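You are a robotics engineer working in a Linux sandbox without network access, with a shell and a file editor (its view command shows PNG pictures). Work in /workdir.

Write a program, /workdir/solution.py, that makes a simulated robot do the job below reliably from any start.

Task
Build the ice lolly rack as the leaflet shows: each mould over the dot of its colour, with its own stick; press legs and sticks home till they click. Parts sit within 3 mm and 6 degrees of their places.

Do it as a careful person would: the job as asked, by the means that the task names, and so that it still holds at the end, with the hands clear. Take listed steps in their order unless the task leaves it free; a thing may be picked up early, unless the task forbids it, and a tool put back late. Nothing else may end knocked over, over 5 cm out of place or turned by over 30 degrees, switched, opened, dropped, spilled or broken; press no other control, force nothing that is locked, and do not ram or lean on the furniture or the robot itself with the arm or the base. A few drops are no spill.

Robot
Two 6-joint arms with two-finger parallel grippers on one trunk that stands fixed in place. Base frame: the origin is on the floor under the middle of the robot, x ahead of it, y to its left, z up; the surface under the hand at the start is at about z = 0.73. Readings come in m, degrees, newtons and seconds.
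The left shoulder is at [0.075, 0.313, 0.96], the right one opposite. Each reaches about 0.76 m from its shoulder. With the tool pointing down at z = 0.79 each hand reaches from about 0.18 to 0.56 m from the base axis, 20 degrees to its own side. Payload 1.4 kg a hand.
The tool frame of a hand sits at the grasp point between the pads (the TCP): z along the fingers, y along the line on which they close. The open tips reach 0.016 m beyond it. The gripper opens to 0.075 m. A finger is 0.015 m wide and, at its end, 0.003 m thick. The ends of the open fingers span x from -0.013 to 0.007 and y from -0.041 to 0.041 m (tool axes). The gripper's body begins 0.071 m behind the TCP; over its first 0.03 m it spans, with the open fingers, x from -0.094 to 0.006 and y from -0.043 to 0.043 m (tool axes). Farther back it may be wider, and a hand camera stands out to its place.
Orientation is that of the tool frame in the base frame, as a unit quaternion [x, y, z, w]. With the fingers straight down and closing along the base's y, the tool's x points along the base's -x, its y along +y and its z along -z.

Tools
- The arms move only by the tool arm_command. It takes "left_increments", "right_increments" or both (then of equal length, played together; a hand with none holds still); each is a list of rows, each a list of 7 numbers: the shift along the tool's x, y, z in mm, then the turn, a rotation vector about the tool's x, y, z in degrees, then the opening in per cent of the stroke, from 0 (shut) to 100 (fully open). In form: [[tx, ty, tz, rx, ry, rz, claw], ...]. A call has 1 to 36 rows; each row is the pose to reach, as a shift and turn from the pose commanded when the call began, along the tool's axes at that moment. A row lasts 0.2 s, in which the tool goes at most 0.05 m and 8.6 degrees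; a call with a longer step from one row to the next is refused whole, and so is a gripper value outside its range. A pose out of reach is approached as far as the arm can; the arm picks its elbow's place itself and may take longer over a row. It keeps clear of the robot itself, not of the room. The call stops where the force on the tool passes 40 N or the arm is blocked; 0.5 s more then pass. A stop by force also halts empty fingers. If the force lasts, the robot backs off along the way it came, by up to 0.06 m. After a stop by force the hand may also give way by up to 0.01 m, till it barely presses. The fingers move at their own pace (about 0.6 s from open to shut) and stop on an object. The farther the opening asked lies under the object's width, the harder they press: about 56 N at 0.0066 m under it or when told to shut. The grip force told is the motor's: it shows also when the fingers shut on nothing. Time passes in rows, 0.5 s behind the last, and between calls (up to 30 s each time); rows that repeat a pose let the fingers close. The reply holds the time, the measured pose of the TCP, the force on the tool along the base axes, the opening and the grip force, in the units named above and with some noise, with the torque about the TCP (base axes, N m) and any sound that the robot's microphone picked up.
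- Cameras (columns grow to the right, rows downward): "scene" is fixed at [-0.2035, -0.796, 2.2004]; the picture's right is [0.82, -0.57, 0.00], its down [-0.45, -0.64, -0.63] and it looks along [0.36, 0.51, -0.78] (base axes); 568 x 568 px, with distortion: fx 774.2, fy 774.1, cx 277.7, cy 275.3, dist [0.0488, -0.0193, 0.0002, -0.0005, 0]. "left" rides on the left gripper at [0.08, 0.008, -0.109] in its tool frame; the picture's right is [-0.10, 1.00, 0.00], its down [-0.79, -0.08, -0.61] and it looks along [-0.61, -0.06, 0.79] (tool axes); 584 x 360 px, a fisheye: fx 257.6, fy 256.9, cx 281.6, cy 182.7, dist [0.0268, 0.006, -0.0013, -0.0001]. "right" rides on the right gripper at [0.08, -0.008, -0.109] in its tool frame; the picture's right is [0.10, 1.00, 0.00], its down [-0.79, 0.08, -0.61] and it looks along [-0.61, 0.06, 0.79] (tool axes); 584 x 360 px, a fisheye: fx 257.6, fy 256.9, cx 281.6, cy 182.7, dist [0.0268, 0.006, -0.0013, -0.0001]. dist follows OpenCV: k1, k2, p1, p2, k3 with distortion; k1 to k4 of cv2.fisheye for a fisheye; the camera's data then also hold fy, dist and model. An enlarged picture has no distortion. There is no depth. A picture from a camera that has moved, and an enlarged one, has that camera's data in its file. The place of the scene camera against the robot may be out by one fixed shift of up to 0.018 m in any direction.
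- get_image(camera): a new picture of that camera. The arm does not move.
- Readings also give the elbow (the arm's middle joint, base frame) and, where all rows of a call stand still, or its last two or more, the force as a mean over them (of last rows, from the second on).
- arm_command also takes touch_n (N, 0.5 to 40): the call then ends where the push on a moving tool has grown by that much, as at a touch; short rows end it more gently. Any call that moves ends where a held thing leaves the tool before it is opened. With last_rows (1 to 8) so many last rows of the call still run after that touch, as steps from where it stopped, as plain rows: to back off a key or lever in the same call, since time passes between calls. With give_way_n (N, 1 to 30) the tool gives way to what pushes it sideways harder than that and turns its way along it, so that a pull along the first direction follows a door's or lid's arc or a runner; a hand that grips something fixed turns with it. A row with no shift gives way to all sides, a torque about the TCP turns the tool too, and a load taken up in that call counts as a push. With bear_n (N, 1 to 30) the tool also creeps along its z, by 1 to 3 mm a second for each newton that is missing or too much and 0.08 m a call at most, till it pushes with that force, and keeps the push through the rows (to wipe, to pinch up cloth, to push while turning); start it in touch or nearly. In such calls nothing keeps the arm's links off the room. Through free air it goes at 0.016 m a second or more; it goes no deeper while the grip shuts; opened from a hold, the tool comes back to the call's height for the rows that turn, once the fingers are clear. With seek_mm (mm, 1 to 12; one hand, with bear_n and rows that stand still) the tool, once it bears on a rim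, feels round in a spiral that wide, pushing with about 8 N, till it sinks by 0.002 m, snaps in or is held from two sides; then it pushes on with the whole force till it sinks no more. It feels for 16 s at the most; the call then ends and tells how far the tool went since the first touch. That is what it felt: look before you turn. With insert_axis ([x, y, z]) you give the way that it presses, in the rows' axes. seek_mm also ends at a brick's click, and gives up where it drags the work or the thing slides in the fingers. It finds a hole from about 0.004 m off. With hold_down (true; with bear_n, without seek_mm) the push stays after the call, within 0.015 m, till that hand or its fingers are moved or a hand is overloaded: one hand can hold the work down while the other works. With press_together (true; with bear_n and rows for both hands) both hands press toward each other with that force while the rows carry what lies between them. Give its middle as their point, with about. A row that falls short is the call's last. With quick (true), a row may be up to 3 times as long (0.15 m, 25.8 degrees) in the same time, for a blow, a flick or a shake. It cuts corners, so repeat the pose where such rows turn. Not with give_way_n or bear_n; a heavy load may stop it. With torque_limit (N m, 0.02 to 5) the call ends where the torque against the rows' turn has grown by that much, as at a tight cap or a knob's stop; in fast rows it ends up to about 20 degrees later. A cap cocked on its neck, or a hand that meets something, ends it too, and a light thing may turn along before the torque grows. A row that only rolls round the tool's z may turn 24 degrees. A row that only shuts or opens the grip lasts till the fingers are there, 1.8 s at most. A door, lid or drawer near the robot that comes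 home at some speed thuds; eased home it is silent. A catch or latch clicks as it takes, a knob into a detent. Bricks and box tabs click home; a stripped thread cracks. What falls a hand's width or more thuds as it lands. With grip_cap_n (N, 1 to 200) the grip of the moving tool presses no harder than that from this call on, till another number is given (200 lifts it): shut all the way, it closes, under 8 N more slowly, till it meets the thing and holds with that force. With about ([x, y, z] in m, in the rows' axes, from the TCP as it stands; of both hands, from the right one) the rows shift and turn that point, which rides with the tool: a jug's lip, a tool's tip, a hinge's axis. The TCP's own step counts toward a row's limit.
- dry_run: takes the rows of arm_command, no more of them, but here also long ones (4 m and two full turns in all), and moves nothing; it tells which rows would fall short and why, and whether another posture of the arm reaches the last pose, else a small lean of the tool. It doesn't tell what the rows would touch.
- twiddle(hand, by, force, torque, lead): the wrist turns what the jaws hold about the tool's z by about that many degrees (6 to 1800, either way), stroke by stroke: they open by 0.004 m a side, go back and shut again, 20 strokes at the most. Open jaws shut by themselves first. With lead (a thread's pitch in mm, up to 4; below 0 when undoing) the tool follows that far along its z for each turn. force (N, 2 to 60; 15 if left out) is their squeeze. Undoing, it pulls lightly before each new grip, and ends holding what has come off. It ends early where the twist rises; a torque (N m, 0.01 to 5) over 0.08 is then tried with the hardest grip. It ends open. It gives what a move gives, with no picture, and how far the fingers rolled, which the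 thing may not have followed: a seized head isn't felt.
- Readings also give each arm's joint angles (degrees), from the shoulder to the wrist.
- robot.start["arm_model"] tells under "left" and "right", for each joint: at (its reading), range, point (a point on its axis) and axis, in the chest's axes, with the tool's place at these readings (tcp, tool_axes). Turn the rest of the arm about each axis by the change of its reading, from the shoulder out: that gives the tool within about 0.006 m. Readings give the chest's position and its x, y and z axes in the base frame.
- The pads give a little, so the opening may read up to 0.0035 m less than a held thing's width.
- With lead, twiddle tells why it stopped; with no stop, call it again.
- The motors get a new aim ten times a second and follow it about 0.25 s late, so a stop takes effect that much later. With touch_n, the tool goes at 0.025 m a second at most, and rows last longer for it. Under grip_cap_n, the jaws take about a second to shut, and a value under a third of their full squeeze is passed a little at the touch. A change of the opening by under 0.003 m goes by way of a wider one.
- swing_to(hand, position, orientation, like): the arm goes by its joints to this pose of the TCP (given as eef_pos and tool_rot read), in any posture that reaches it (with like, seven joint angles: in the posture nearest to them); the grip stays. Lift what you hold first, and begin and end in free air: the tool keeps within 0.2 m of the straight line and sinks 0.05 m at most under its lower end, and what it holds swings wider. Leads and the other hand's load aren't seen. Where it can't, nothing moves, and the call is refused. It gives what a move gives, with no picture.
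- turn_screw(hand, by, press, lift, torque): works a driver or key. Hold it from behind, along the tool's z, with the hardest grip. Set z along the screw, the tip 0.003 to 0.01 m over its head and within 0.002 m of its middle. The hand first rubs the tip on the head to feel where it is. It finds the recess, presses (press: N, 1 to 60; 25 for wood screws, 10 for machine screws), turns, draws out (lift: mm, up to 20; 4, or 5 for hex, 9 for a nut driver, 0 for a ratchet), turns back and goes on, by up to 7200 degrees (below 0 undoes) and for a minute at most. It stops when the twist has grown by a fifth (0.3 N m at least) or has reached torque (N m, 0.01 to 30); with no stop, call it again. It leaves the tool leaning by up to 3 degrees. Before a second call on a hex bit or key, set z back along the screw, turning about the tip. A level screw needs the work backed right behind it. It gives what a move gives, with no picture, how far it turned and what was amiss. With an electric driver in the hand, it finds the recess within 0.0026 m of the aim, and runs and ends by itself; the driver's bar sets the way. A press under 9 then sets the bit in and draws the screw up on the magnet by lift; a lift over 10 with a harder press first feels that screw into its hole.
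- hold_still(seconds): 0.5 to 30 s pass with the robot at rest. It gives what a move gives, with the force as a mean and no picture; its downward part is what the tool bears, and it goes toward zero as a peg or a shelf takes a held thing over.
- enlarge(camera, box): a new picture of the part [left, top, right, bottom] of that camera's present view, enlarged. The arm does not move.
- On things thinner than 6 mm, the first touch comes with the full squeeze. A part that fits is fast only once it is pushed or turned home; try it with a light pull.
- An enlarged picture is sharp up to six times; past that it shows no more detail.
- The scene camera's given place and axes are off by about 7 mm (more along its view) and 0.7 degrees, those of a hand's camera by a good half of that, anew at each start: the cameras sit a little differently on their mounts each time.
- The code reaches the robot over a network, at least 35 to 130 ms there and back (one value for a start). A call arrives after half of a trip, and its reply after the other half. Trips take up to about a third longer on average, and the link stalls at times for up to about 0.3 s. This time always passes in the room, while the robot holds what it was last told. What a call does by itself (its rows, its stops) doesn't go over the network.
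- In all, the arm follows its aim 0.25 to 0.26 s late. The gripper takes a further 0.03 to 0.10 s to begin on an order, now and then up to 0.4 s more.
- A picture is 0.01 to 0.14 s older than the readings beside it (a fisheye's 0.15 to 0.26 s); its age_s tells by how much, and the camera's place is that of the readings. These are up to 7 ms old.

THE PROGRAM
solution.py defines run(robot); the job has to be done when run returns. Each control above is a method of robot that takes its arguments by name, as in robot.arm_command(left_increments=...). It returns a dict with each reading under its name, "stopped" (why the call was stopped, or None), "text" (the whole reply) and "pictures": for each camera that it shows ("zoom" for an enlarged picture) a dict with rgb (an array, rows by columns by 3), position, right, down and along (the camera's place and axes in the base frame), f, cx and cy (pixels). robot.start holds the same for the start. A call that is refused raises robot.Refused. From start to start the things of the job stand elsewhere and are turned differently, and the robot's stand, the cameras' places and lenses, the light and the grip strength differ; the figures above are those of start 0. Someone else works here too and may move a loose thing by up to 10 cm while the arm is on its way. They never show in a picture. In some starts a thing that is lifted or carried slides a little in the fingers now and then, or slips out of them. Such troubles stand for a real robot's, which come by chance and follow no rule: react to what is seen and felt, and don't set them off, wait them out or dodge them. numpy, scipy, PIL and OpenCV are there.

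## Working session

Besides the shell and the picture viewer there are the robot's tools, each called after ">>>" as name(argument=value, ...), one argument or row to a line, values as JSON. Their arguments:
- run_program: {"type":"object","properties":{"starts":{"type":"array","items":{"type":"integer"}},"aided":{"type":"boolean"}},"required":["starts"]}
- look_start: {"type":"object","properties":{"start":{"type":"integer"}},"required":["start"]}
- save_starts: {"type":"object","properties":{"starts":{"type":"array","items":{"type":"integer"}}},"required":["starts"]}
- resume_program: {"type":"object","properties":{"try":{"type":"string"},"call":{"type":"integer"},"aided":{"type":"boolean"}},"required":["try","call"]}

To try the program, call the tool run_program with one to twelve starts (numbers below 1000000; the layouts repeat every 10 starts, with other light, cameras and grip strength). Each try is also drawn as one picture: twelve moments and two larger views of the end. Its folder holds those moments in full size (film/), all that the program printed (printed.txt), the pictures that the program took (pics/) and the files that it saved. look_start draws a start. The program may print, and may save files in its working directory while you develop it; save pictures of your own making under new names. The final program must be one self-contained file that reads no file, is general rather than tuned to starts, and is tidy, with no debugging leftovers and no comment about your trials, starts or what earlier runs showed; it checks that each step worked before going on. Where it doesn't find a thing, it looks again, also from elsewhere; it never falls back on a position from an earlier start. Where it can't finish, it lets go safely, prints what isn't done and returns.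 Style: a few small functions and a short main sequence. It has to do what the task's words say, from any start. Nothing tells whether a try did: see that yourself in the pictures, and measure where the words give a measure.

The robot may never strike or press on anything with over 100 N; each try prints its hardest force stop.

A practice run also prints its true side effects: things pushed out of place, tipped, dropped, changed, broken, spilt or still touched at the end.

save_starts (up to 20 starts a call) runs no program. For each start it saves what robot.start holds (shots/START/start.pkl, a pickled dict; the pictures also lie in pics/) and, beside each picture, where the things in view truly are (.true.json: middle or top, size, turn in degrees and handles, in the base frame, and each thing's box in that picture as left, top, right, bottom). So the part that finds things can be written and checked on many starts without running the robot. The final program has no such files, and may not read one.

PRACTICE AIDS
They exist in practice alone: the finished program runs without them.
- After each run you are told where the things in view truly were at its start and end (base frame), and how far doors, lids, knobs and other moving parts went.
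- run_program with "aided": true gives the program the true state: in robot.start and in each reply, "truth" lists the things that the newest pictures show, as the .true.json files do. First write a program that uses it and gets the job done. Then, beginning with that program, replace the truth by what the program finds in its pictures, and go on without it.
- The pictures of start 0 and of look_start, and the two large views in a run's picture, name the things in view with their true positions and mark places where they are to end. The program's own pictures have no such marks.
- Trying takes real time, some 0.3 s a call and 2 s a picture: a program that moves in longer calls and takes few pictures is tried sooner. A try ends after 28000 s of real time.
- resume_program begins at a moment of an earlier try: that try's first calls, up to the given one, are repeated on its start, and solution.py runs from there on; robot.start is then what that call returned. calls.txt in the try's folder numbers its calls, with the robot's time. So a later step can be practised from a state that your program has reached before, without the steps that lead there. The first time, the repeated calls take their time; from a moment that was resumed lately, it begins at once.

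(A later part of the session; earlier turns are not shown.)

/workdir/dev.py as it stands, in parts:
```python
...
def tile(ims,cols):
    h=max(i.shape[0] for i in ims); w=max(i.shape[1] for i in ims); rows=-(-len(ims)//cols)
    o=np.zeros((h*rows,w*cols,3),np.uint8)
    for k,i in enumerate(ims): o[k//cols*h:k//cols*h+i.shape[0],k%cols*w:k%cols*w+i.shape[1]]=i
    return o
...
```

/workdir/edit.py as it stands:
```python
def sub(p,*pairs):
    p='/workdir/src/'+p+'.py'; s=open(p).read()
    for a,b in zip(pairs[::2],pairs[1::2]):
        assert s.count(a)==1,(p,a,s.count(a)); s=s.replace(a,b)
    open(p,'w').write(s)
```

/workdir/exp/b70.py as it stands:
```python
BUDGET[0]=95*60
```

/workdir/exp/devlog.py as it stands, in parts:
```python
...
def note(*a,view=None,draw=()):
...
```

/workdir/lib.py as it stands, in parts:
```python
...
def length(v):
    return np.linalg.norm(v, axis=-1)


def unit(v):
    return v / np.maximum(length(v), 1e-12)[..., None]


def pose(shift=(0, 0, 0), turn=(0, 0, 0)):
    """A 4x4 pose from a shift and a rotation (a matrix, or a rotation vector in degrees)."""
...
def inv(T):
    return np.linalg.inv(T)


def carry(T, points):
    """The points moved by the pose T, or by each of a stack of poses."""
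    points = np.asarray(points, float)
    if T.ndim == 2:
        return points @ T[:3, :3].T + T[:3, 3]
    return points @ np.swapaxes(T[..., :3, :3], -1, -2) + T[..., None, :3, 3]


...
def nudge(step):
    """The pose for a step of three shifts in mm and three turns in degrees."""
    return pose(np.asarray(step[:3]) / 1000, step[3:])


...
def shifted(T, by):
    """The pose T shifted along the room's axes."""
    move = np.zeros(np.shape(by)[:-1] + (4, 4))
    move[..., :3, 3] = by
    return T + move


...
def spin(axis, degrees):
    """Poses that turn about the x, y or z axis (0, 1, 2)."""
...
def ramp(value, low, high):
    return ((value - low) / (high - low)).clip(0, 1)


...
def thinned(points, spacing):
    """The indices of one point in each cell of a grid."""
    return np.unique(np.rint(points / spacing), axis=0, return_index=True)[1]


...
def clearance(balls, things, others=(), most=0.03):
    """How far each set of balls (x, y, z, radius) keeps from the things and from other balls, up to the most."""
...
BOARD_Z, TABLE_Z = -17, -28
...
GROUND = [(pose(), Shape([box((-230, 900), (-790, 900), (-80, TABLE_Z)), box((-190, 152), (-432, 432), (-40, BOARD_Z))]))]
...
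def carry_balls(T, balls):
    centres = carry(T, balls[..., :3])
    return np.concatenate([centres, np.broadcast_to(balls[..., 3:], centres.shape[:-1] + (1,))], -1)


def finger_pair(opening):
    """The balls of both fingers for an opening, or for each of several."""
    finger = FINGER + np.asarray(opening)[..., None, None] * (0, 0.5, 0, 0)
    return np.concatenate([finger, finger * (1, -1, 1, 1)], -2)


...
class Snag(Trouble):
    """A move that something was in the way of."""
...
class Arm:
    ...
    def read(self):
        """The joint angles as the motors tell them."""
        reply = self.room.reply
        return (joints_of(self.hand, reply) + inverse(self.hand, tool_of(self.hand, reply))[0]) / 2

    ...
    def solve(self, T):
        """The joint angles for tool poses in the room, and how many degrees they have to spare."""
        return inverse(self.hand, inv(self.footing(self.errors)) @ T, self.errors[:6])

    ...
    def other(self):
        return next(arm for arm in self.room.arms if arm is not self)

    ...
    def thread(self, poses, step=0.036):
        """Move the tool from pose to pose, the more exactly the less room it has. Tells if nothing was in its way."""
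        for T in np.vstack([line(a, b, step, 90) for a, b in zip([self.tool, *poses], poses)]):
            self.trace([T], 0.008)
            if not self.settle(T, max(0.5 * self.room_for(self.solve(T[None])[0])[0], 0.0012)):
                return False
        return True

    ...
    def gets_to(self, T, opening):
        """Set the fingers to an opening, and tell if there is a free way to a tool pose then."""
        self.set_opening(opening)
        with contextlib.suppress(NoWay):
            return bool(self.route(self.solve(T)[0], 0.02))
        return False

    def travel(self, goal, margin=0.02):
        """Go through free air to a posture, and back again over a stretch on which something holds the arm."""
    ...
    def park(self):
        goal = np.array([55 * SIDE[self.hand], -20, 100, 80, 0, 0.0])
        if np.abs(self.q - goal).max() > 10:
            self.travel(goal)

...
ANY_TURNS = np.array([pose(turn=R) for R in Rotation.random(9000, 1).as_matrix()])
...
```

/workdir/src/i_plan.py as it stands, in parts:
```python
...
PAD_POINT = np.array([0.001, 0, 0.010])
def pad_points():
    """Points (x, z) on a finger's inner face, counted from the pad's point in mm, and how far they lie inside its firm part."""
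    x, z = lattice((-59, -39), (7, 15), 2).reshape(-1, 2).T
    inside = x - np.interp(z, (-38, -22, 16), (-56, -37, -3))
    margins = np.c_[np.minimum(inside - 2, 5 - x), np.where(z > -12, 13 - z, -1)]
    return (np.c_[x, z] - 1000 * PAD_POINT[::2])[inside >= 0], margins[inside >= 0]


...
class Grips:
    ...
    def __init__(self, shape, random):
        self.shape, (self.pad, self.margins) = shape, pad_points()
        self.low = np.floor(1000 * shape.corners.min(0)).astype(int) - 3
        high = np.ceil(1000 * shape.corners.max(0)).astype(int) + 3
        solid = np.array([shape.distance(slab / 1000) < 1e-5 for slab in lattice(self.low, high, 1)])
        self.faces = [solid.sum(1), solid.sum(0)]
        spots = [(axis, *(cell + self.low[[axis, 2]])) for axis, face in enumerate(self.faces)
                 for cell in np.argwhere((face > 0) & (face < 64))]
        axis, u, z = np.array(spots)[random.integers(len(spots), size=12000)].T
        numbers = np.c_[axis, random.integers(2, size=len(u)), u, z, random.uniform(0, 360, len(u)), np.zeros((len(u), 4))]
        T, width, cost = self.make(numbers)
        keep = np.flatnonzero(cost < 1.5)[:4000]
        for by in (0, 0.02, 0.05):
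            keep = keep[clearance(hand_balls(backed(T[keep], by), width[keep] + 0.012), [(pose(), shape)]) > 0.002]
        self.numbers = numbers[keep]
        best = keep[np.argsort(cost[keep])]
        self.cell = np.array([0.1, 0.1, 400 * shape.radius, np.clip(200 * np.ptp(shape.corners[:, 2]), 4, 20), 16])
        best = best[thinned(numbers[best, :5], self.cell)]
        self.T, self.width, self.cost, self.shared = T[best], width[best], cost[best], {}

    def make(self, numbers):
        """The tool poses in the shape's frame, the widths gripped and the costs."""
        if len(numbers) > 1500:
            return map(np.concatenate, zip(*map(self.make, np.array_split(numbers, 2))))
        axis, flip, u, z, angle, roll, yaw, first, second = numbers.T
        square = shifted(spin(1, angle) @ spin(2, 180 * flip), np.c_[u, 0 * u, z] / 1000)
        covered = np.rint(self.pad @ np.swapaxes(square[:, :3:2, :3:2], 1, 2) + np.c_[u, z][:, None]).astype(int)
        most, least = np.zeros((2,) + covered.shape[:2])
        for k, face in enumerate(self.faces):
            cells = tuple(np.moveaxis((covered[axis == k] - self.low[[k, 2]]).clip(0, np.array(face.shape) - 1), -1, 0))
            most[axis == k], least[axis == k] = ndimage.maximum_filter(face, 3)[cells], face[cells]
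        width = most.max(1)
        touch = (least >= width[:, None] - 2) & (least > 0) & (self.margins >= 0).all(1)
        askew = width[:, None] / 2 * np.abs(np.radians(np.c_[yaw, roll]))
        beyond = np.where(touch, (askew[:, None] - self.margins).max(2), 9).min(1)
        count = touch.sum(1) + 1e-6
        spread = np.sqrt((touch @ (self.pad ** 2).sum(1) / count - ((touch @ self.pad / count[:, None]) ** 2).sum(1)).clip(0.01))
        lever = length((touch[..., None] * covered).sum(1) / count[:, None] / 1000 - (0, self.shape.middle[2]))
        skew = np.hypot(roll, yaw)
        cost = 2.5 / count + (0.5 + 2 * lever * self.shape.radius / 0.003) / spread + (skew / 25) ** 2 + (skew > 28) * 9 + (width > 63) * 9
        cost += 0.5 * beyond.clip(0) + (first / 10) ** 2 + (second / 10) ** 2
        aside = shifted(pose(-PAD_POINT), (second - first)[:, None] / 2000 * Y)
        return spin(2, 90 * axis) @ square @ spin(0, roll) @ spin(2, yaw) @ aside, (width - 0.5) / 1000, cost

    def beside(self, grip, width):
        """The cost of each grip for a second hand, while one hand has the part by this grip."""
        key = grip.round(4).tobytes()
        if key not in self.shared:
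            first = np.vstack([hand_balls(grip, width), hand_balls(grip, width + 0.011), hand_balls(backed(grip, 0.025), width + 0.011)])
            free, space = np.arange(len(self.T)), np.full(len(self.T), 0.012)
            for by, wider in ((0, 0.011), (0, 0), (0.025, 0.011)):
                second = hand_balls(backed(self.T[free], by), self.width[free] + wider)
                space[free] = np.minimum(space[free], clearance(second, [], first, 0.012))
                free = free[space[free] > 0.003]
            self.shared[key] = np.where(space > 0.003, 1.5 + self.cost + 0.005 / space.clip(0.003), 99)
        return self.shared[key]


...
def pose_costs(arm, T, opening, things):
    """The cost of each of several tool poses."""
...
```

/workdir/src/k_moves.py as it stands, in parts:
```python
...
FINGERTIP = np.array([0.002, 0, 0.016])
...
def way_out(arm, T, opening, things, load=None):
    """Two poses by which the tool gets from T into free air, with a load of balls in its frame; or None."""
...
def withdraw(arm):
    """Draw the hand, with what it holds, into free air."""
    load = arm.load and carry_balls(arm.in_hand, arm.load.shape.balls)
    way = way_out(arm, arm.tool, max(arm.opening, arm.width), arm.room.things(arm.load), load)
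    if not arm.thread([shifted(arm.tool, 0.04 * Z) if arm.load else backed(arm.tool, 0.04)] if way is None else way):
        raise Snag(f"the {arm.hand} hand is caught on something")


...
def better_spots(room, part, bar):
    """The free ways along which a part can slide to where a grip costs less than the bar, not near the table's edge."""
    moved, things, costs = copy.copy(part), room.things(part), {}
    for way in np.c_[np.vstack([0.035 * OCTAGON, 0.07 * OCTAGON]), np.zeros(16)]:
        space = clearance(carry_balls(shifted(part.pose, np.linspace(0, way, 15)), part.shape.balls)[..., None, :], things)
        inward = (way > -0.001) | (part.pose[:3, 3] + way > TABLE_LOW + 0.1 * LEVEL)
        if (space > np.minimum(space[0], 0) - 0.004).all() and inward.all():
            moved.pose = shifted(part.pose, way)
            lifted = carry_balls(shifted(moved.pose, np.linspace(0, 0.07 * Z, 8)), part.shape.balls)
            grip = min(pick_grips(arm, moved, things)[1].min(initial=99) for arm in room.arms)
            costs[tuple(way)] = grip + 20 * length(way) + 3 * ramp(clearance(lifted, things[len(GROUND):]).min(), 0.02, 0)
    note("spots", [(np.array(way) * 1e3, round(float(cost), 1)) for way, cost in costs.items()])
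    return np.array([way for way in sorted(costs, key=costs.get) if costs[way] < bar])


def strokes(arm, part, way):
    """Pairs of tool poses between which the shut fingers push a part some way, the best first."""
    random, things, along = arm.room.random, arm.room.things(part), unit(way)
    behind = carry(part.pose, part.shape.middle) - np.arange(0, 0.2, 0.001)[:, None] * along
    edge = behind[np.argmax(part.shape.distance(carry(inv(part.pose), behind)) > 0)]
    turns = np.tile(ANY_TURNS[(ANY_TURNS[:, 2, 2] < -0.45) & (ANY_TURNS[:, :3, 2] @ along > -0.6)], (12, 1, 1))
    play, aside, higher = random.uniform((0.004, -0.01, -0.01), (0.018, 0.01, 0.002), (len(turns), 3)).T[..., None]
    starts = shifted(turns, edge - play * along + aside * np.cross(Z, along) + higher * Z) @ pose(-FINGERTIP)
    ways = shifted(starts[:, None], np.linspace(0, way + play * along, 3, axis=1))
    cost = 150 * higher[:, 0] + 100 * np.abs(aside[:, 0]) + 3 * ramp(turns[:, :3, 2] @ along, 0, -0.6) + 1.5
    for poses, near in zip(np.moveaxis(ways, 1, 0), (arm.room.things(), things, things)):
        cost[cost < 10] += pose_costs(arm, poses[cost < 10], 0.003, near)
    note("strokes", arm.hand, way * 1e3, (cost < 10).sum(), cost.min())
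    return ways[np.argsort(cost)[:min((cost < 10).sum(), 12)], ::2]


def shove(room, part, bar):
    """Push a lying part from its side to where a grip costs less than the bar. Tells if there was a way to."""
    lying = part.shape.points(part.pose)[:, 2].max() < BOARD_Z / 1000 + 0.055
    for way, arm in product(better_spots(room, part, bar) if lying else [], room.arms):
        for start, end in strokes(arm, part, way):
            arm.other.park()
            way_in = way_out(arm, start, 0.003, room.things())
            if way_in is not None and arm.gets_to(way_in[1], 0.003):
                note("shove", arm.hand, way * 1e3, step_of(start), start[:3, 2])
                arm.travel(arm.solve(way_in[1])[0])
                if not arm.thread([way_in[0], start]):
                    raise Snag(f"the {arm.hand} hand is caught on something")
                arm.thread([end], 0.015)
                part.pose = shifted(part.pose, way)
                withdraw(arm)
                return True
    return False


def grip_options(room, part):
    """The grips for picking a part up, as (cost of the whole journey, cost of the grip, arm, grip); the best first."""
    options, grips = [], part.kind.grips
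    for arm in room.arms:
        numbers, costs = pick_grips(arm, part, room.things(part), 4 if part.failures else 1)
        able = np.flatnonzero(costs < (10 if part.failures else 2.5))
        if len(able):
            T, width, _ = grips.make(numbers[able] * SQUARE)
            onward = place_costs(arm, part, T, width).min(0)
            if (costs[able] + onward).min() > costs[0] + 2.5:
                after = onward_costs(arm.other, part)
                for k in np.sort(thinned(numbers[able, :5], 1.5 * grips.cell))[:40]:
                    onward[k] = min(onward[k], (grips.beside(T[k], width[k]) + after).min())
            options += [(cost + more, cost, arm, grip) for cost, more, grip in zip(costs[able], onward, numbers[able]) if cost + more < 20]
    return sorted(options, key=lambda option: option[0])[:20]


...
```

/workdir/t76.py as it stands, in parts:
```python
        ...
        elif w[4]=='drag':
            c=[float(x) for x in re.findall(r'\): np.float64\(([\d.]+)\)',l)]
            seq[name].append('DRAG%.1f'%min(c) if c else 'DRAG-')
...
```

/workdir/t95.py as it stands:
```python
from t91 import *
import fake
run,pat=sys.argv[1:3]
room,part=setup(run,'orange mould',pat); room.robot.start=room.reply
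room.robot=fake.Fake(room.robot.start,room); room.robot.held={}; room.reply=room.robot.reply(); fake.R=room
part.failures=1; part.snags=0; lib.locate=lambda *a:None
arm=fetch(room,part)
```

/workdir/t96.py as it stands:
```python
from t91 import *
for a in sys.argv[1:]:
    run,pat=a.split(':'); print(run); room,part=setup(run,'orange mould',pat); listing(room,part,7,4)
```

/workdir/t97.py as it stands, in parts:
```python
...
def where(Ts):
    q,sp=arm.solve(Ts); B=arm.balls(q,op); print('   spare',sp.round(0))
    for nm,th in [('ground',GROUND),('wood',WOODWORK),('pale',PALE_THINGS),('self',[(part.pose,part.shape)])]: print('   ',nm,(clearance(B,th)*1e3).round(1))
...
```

```bash
cd /workdir; cat > /tmp/e5.py <<'EOF'
from edit import sub
s=open('/workdir/src/i_plan.py').read()
a=s.index('    def make(self'); b=s.index('    def beside(')
s=s[:a]+'''    def thickness(self, axis, places):
        """How thick the shape is at the most under each set of places on a face, and how thick at each place."""
        most, each = np.zeros((2,) + places.shape[:2])
        for k, face in enumerate(self.faces):
            cells = (np.rint(places[axis == k]).astype(int) - self.low[[k, 2]]).clip(0, np.array(face.shape) - 1)
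            cells = cells[..., 0], cells[..., 1]
            most[axis == k], each[axis == k] = ndimage.maximum_filter(face, 3)[cells], face[cells]
        return most.max(1, keepdims=True), each

    def make(self, numbers):
        """The tool poses in the shape's frame, the widths gripped and the costs."""
        if len(numbers) > 1500:
            return map(np.concatenate, zip(*map(self.make, np.array_split(numbers, 2))))
        axis, flip, u, z, angle, roll, yaw, first, second = numbers.T
        square = shifted(spin(1, angle) @ spin(2, 180 * flip), np.c_[u, 0 * u, z] / 1000)
        skewed = square @ spin(0, roll) @ spin(2, yaw)
        covered, met = (self.pad @ np.swapaxes(T[:, :3:2, :3:2], 1, 2) + np.c_[u, z][:, None] for T in (square, skewed))
        width, each = self.thickness(axis, covered)
        touch = (each >= np.maximum(width - 2, 1)) & (self.margin >= 0)
        count = touch.sum(1) + 1e-6
        spread = np.sqrt((touch @ (self.pad ** 2).sum(1) / count - ((touch @ self.pad / count[:, None]) ** 2).sum(1)).clip(0.01))
        lever = length((touch[..., None] * covered).sum(1) / count[:, None] / 1000 - (0, self.shape.middle[2]))
        skew = np.hypot(roll, yaw)
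        cost = 2.5 / count + (0.5 + 2 * lever * self.shape.radius / 0.003) / spread + (width[:, 0] > 63) * 9
        cost += (skew / 25) ** 2 + (skew > 28) * 9 + (first / 10) ** 2 + (second / 10) ** 2
        for side in (0.5, -0.5):  # where each finger meets the part, before that has turned square
            most, each = self.thickness(axis, met + (side * width * skewed[:, :3:2, 1])[:, None])
            inside = np.where(each >= np.maximum(width - 2, 1), self.margin, -4).max(1)
            cost += 0.8 * (np.minimum(skew / 8, 1) - inside).clip(0) + 2 * (most > width + 3)[:, 0]
        aside = shifted(pose(-PAD_POINT), (second - first)[:, None] / 2000 * Y)
        return spin(2, 90 * axis) @ skewed @ aside, (width[:, 0] - 0.5) / 1000, cost

'''+s[b:]
open('/workdir/src/i_plan.py','w').write(s)
sub('i_plan','''    margins = np.c_[np.minimum(inside - 2, 5 - x), np.where(z > -12, 13 - z, -1)]
    return (np.c_[x, z] - 1000 * PAD_POINT[::2])[inside >= 0], margins[inside >= 0]''','''    margin = np.min([inside - 2, 5 - x, np.where(z > -12, 13 - z, -1)], 0)
    return (np.c_[x, z] - 1000 * PAD_POINT[::2])[inside >= 0], margin[inside >= 0]''','(self.pad, self.margins)','(self.pad, self.margin)')
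s=open('/workdir/src/k_moves.py').read()
a=s.index('def strokes('); b=s.index('def shove(')
s=s[:a]+'''def strokes(arm, part, way):
    """Tool poses from which the shut fingers, going some way, get behind a part and push it along; the best first."""
    random, things, along = arm.room.random, arm.room.things(part), unit(way)
    tips, points = finger_pair(0.003), part.shape.points(part.pose)
    turns = np.tile(ANY_TURNS[ANY_TURNS[:, 2, 2] < -0.4], (4, 1, 1))
    tried = shifted(turns, random.choice(points, len(turns)) - 0.01 * along) @ pose(-FINGERTIP)
    poses, costs = tried[:0], np.zeros(0)
    for scale in np.geomspace(2.5, 0.4, 30):
        tried = tried[arm.solve(tried)[1] > -10]
        if not len(tried):
            break
        bite = -np.min([clearance(carry_balls(shifted(tried, far * along), tips[tips[:, 2] > -0.015]), [(part.pose, part.shape)])
                        for far in (0.006, 0.012, 0.018)], 0)
        aside = (carry(tried, [FINGERTIP])[:, 0] - points.mean(0)) @ np.cross(Z, along)
        cost = 1000 * (0.008 - bite).clip(0) + 100 * np.abs(aside) + pose_costs(arm, tried, 0.003, arm.room.things())
        cost += np.maximum(*(pose_costs(arm, shifted(tried, share * (way + 0.01 * along)), 0.003, things) for share in (0.5, 1)))
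        poses, costs = np.vstack([poses, tried]), np.r_[costs, cost]
        order = np.argsort(costs)
        order = order[np.sort(thinned(poses[order, :3, 3], 0.002 * scale))][:100]
        poses, costs = poses[order], costs[order]
        steps = [nudge(step) for step in scale * random.normal(0, (2, 2, 2, 4, 4, 4), (400, 6))]
        tried = poses[np.minimum(*random.integers(len(poses), size=(2, 400)))] @ steps
    note("strokes", arm.hand, way * 1e3, (costs < 9).sum(), costs.min(initial=99))
    return list(zip(costs, poses))[:min((costs < 9).sum(), 6)]


'''+s[b:]
a=s.index('def shove('); b=s.index('def grip_options(')
s=s[:a]+'''def shove(room, part, bar):
    """Push a lying part from its side to where a grip costs less than the bar. Tells if there was a way to."""
    if part.shape.points(part.pose)[:, 2].max() > BOARD_Z / 1000 + 0.055:
        return False
    options = [(cost + more, arm, start, way) for cost, way in better_spots(room, part, bar)
               for arm in room.arms for more, start in strokes(arm, part, way)]
    for _, arm, start, way in sorted(options, key=lambda option: option[0]):
        arm.other.park()
        way_in = way_out(arm, start, 0.003, room.things())
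        if way_in is not None and arm.gets_to(way_in[1], 0.003):
            note("shove", arm.hand, _, way * 1e3, carry(inv(part.pose) @ start, FINGERTIP) * 1e3, start[:3, 2])
            arm.travel(arm.solve(way_in[1])[0])
            if not arm.thread([way_in[0], start]):
                raise Snag(f"the {arm.hand} hand is caught on something")
            arm.thread([shifted(start, way + 0.01 * unit(way))], 0.016)
            part.pose = shifted(part.pose, way)
            withdraw(arm)
            return True
    return False


'''+s[b:]
open('/workdir/src/k_moves.py','w').write(s)
sub('k_moves','''    """The free ways along which a part can slide to where a grip costs less than the bar, not near the table's edge."""
    moved, things, costs = copy.copy(part), room.things(part), {}
''','''    """The best free ways for a part to slide, not near the table's edge, with the cost of a grip there if under the bar."""
    moved, things, options = copy.copy(part), room.things(part), []
''','''            costs[tuple(way)] = grip + 20 * length(way) + 3 * ramp(clearance(lifted, things[len(GROUND):]).min(), 0.02, 0)
    note("spots", [(np.array(way) * 1e3, round(float(cost), 1)) for way, cost in costs.items()])
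    return np.array([way for way in sorted(costs, key=costs.get) if costs[way] < bar])
''','''            options.append((grip + 20 * length(way) + 3 * ramp(clearance(lifted, things[len(GROUND):]).min(), 0.02, 0), way))
    note("spots", [(round(float(cost), 1), (way * 1e3).round().tolist()[:2]) for cost, way in options])
    return sorted((option for option in options if option[0] < bar), key=lambda option: option[0])[:6]
''')
EOF
PYTHONPATH=. python3 /tmp/e5.py; ./build.sh exp/devlog.py exp/b70.py; export OMP_NUM_THREADS=1; python3 t96.py 029_start103:surveyed 026_start93:surveyed 025_start83:surveyed > /tmp/a.txt 2>&1 & python3 t96.py '029_start108:done_purple*mould' '025_start88:done_purple*mould' '024_start78:done_purple*mould' > /tmp/b.txt 2>&1; wait; cat /tmp/a.txt /tmp/b.txt; (python3 t95.py 029_start103 surveyed; python3 t95.py 029_start108 held_red_stick ) > /tmp/a.txt 2>&1 & (python3 t95.py 029_start108 'done_purple*mould'; python3 t95.py 025_start88 'done_purple*mould') > /tmp/b.txt 2>&1; wait; sed 's/np.float64//g; s/array//g' /tmp/a.txt /tmp/b.txt | grep -v "strokes right" | cut -c1-400
```

```text
029_start103
 time 4.691811561584473
  5.7 [1 1 6 14 244 -15 0 8 2] w38 make 1.7 risk 2.9 spare 17 clear 1.2 tilt 10 z [ 0.23  0.31 -0.92] tips [19. 11.]
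  6.2 [1 0 1 15 228 16 -4 3 7] w38 make 1.6 risk 4.1 spare 47 clear 1.4 tilt -11 z [ 0.29  0.54 -0.79] tips [ 6. 15.]
  6.3 [1 1 3 16 248 -17 -1 7 3] w38 make 1.9 risk 4.3 spare 18 clear 1.6 tilt 12 z [ 0.24  0.24 -0.94] tips [18.  8.]
  6.9 [1 0 4 18 245 17 -5 4 8] w38 make 2.1 risk 4.7 spare 46 clear 1.3 tilt -13 z [ 0.25  0.29 -0.92] tips [ 8. 18.]
  6.9 [1 0 9 -30 213 19 -4 5 9] w36 make 2.9 risk 4.6 spare 44 clear 1.8 tilt -11 z [ 0.36  0.71 -0.61] tips [11. 19.]
  7.2 [1 0 4 19 253 18 -7 2 8] w38 make 2.0 risk 5.6 spare 44 clear 1.7 tilt -15 z [ 0.26  0.17 -0.95] tips [ 7. 19.]
  7.3 [1 0 2 17 212 18 -5 2 5] w38 make 4.1 risk 4.4 spare 41 clear 2.5 tilt -11 z [ 0.35  0.71 -0.61] tips [ 9. 18.]
026_start93
 time 4.6577231884002686
  3.3 [1 0 4 14 215 13 -2 -2 5] w38 make 1.1 risk 1.7 spare 41 clear 2.9 tilt -11 z [ 0.31  0.72 -0.62] tips [ 8. 18.]
  3.3 [1 0 6 15 217 12 -4 -1 6] w38 make 1.3 risk 1.5 spare 43 clear 2.8 tilt -12 z [ 0.29  0.7  -0.65] tips [10. 21.]
  3.6 [1 0 3 17 234 13 -3 -2 5] w38 make 1.3 risk 1.6 spare 44 clear 2.2 tilt -13 z [ 0.28  0.48 -0.83] tips [ 6. 19.]
  3.7 [1 1 3 15 256 -12 2 6 2] w38 make 1.2 risk 1.4 spare 15 clear 1.9 tilt 12 z [ 0.23  0.13 -0.96] tips [17.  7.]
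  3.9 [1 1 4 16 235 -12 -3 6 -1] w38 make 1.5 risk 1.5 spare 24 clear 2.1 tilt 13 z [ 0.27  0.46 -0.84] tips [19.  8.]
  4.0 [1 1 7 15 265 -13 1 6 3] w38 make 1.5 risk 1.6 spare 14 clear 2.0 tilt 14 z [ 0.24 -0.03 -0.97] tips [21. 10.]
  4.1 [1 0 7 -33 217 15 -2 0 7] w36 make 1.2 risk 2.3 spare 44 clear 2.2 tilt -13 z [ 0.35  0.69 -0.64] tips [ 7. 18.]
025_start83
 time 4.511806011199951
  4.1 [1 0 7 14 215 13 -5 -1 7] w38 make 1.5 risk 2.0 spare 41 clear 2.1 tilt -12 z [ 0.3   0.72 -0.63] tips [12. 23.]
  4.7 [1 1 3 15 246 -14 2 6 -3] w38 make 1.5 risk 2.2 spare 16 clear 1.7 tilt 12 z [ 0.27  0.28 -0.92] tips [19.  8.]
  4.9 [1 0 5 15 219 14 -7 0 7] w38 make 1.5 risk 3.1 spare 41 clear 2.3 tilt -14 z [ 0.31  0.67 -0.67] tips [10. 22.]
  4.9 [1 0 10 13 218 14 -3 0 7] w38 make 2.6 risk 1.8 spare 45 clear 2.0 tilt -11 z [ 0.3   0.68 -0.67] tips [16. 26.]
  4.9 [1 0 10 13 214 14 -4 -1 6] w38 make 2.5 risk 1.9 spare 40 clear 2.0 tilt -11 z [ 0.31  0.73 -0.61] tips [16. 26.]
  5.0 [1 1 3 16 251 -14 0 7 -2] w38 make 1.6 risk 2.0 spare 19 clear 1.4 tilt 13 z [ 0.25  0.21 -0.94] tips [19.  8.]
  5.0 [1 0 4 14 241 14 -4 3 7] w38 make 1.4 risk 2.4 spare 44 clear 1.4 tilt -14 z [ 0.27  0.36 -0.89] tips [ 9. 20.]
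029_start108
 time 4.821873426437378
  7.2 [1 1 6 -44 316 -11 2 7 0] w36 make 2.0 risk 1.1 spare 16 clear 1.6 tilt 9 z [ 0.68  0.37 -0.63] tips [ 2. -6.]
  8.1 [1 1 4 -58 313 -16 -10 8 2] w34 make 1.8 risk 2.9 spare 18 clear 1.4 tilt 3 z [ 0.61  0.45 -0.65] tips [-4. -6.]
  8.3 [1 1 3 -57 312 -16 -12 8 2] w34 make 1.8 risk 3.0 spare 14 clear 1.1 tilt 3 z [ 0.6   0.44 -0.67] tips [-5. -7.]
  8.7 [1 1 11 -39 317 -11 3 8 -1] w36 make 4.8 risk 1.1 spare 16 clear 1.8 tilt 10 z [ 0.69  0.38 -0.61] tips [ 7. -1.]
  8.8 [1 1 7 -55 312 -19 -10 8 3] w34 make 2.9 risk 3.7 spare 5 clear 1.7 tilt 6 z [ 0.58  0.48 -0.66] tips [ 0. -4.]
  8.9 [1 1 10 -43 315 -14 2 7 0] w36 make 4.9 risk 1.7 spare 10 clear 1.6 tilt 11 z [ 0.66  0.42 -0.63] tips [ 6. -2.]
  13.8 [1 1 8 -38 315 -13 0 6 -1] w36 make 2.1 risk 1.4 spare 3 clear 0.3 tilt 9 z [ 0.66  0.4  -0.64] tips [ 4. -3.]
025_start88
 time 4.6316492557525635
  6.9 [1 1 5 -43 316 -11 0 7 -2] w36 make 1.2 risk 1.1 spare 17 clear 1.8 tilt 8 z [ 0.68  0.38 -0.63] tips [ 4. -3.]
  7.6 [1 1 8 -39 316 -12 4 7 -2] w36 make 2.3 risk 1.3 spare 10 clear 1.8 tilt 11 z [ 0.67  0.39 -0.63] tips [ 7. -2.]
  7.7 [1 1 9 -40 318 -12 2 7 -2] w36 make 2.7 risk 1.2 spare 22 clear 1.2 tilt 10 z [ 0.7   0.39 -0.59] tips [ 8. -0.]
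  7.8 [1 1 9 -40 316 -11 2 7 -2] w36 make 2.5 risk 1.0 spare 13 clear 1.3 tilt 9 z [ 0.68  0.37 -0.63] tips [8. 0.]
  14.1 [1 1 6 1 325 -4 21 1 6] w48 make 2.6 risk 6.1 spare 5 clear 0.5 tilt 20 z [ 0.81  0.27 -0.51] tips [17. -5.]
  14.3 [1 1 7 -64 308 -2 3 8 3] w34 make 2.3 risk 0.1 spare 19 clear -0.4 tilt 4 z [ 0.64  0.21 -0.74] tips [ 2. -1.]
  15.0 [1 1 -2 -63 314 -10 -11 6 -5] w34 make 1.4 risk 1.7 spare 31 clear -2.3 tilt -1 z [ 0.67  0.36 -0.65] tips [-8. -7.]
024_start78
 time 4.160329341888428
  7.8 [1 1 4 -56 313 -18 -8 7 3] w34 make 1.7 risk 3.2 spare 17 clear 2.0 tilt 6 z [ 0.61  0.47 -0.64] tips [-1. -5.]
  7.8 [1 1 4 -56 313 -18 -8 7 3] w34 make 1.7 risk 3.1 spare 18 clear 1.7 tilt 5 z [ 0.61  0.46 -0.64] tips [-1. -5.]
  7.9 [1 1 9 -51 315 -16 -6 6 4] w34 make 3.0 risk 2.3 spare 21 clear 2.0 tilt 6 z [ 0.64  0.45 -0.62] tips [4. 0.]
  8.4 [1 1 4 -56 312 -18 -8 8 4] w34 make 1.9 risk 3.3 spare 11 clear 1.5 tilt 6 z [ 0.59  0.47 -0.66] tips [-1. -6.]
  8.4 [1 1 4 -56 311 -18 -8 7 3] w34 make 1.8 risk 3.3 spare 9 clear 1.4 tilt 6 z [ 0.59  0.46 -0.66] tips [-2. -6.]
  13.1 [1 1 8 -39 317 -11 -4 8 2] w36 make 1.6 risk 1.1 spare 20 clear 0.1 tilt 3 z [ 0.7   0.37 -0.61] tips [3. 1.]
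  14.8 [1 1 10 -39 316 -10 -5 9 5] w36 make 2.9 risk 1.0 spare 22 clear -0.4 tilt 2 z [ 0.71  0.35 -0.62] tips [4. 3.]
#1 t0 c45 spots [(9.6, [35.0, 0.0]), (15.3, [25.0, 25.0]), (8.2, [0.0, 35.0]), (1.6, [-25.0, 25.0]), (1.3, [-35.0, 0.0]), (1.7, [-25.0, -25.0]), (10.9, [-0.0, -35.0]), (15.1, [25.0, -25.0]), (17.2, [70.0, 0.0]), (9.5, [49.0, 49.0]), (6.4, [0.0, 70.0]), (2.6, [-49.0, 49.0]), (4.8, [-70.0, 0.0]), (1.9, [-49.0, -49.0]), (12.4, [-0.0, -70.0]), (17.5, [49.0, -49.0])]
#1 t0 c50 strokes left [-35.   0.   0.] 100 0.8482
#1 t0 c55 strokes left [-24.75  24.75   0.  ] 100 0.6014
#1 t0 c59 strokes left [-24.75 -24.75   0.  ] 100 1.549
#1 t0 c63 strokes left [-49.5 -49.5   0. ] 100 1.531
#1 t0 c68 strokes left [-49.5  49.5   0. ] 100 0.7806
#3 t5 c68 shove left 2.102 [-35.   0.   0.] [ 32.33   7.57 -24.37] [ 0.62  0.07 -0.78]
#11 t20 c72 try left [(1.6933017164025792), (0.9468542976156746)] [  1.     0.     2.63  14.99 214.35   0.14  -1.31  -1.65  -2.3 ] 0
#1 t0 c40 spots [(25.7, [35.0, 0.0]), (24.7, [25.0, 25.0]), (28.4, [0.0, 35.0]), (31.5, [-25.0, 25.0]), (33.0, [-35.0, 0.0]), (32.5, [-25.0, -25.0]), (23.3, [-0.0, -35.0]), (24.0, [25.0, -25.0]), (30.7, [70.0, 0.0]), (25.9, [49.0, 49.0]), (30.9, [0.0, 70.0]), (27.4, [-70.0, 0.0]), (29.4, [-49.0, -49.0]), (25.6, [-0.0, -70.0]), (25.8, [49.0, -49.0])]
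Traceback (most recent call last):
  File "/workdir/t95.py", line 7, in <module>
    arm=fetch(room,part)
  File "/workdir/lib.py", line 1804, in fetch
    raise NoWay(f"neither hand can get at the {part.name}")
lib.NoWay: neither hand can get at the orange mould
#1 t0 c40 spots [(17.6, [35.0, 0.0]), (24.0, [25.0, 25.0]), (27.3, [0.0, 35.0]), (18.8, [-35.0, 0.0]), (3.5, [-25.0, -25.0]), (6.7, [-0.0, -35.0]), (7.2, [25.0, -25.0]), (24.7, [70.0, 0.0]), (27.6, [49.0, 49.0]), (35.4, [0.0, 70.0]), (23.9, [-70.0, 0.0]), (7.1, [-0.0, -70.0]), (19.4, [49.0, -49.0])]
#1 t0 c43 strokes left [-24.75 -24.75   0.  ] 0 9.688
#1 t0 c43 try left [(10.270568300019889), (7.241722431931175)] [  1.     1.     5.78 -44.   315.52 -11.2    2.42   6.63   0.19] 0
#3 t5 c44 try left [(10.270568300019889), (7.241722431931175)] [  1.     1.     5.78 -44.   315.52 -11.2    2.42   6.63   0.19] 0.005
Traceback (most recent call last):
  File "/workdir/t95.py", line 7, in <module>
    arm=fetch(room,part)
  File "/workdir/lib.py", line 1804, in fetch
    raise NoWay(f"neither hand can get at the {part.name}")
lib.NoWay: neither hand can get at the orange mould
#1 t0 c41 spots [(16.2, [35.0, 0.0]), (21.8, [25.0, 25.0]), (25.2, [0.0, 35.0]), (18.4, [-35.0, 0.0]), (3.4, [-25.0, -25.0]), (4.4, [-0.0, -35.0]), (6.6, [25.0, -25.0]), (21.6, [70.0, 0.0]), (27.0, [49.0, 49.0]), (35.4, [0.0, 70.0]), (22.7, [-70.0, 0.0]), (7.5, [-0.0, -70.0]), (17.8, [49.0, -49.0])]
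#1 t0 c43 strokes left [-24.75 -24.75   0.  ] 0 9.587
#1 t0 c46 strokes left [ -0. -35.   0.] 100 6.842
#3 t5 c46 shove left 11.26 [ -0. -35.   0.] [34.65  7.46 -8.56] [ 0.71  0.34 -0.62]
#24 t37 c51 try left [(6.28679752338793), (3.2544812800402925)] [  1.     1.     5.28 -65.41 304.17   0.85   2.62  -1.73   2.62] 0
```

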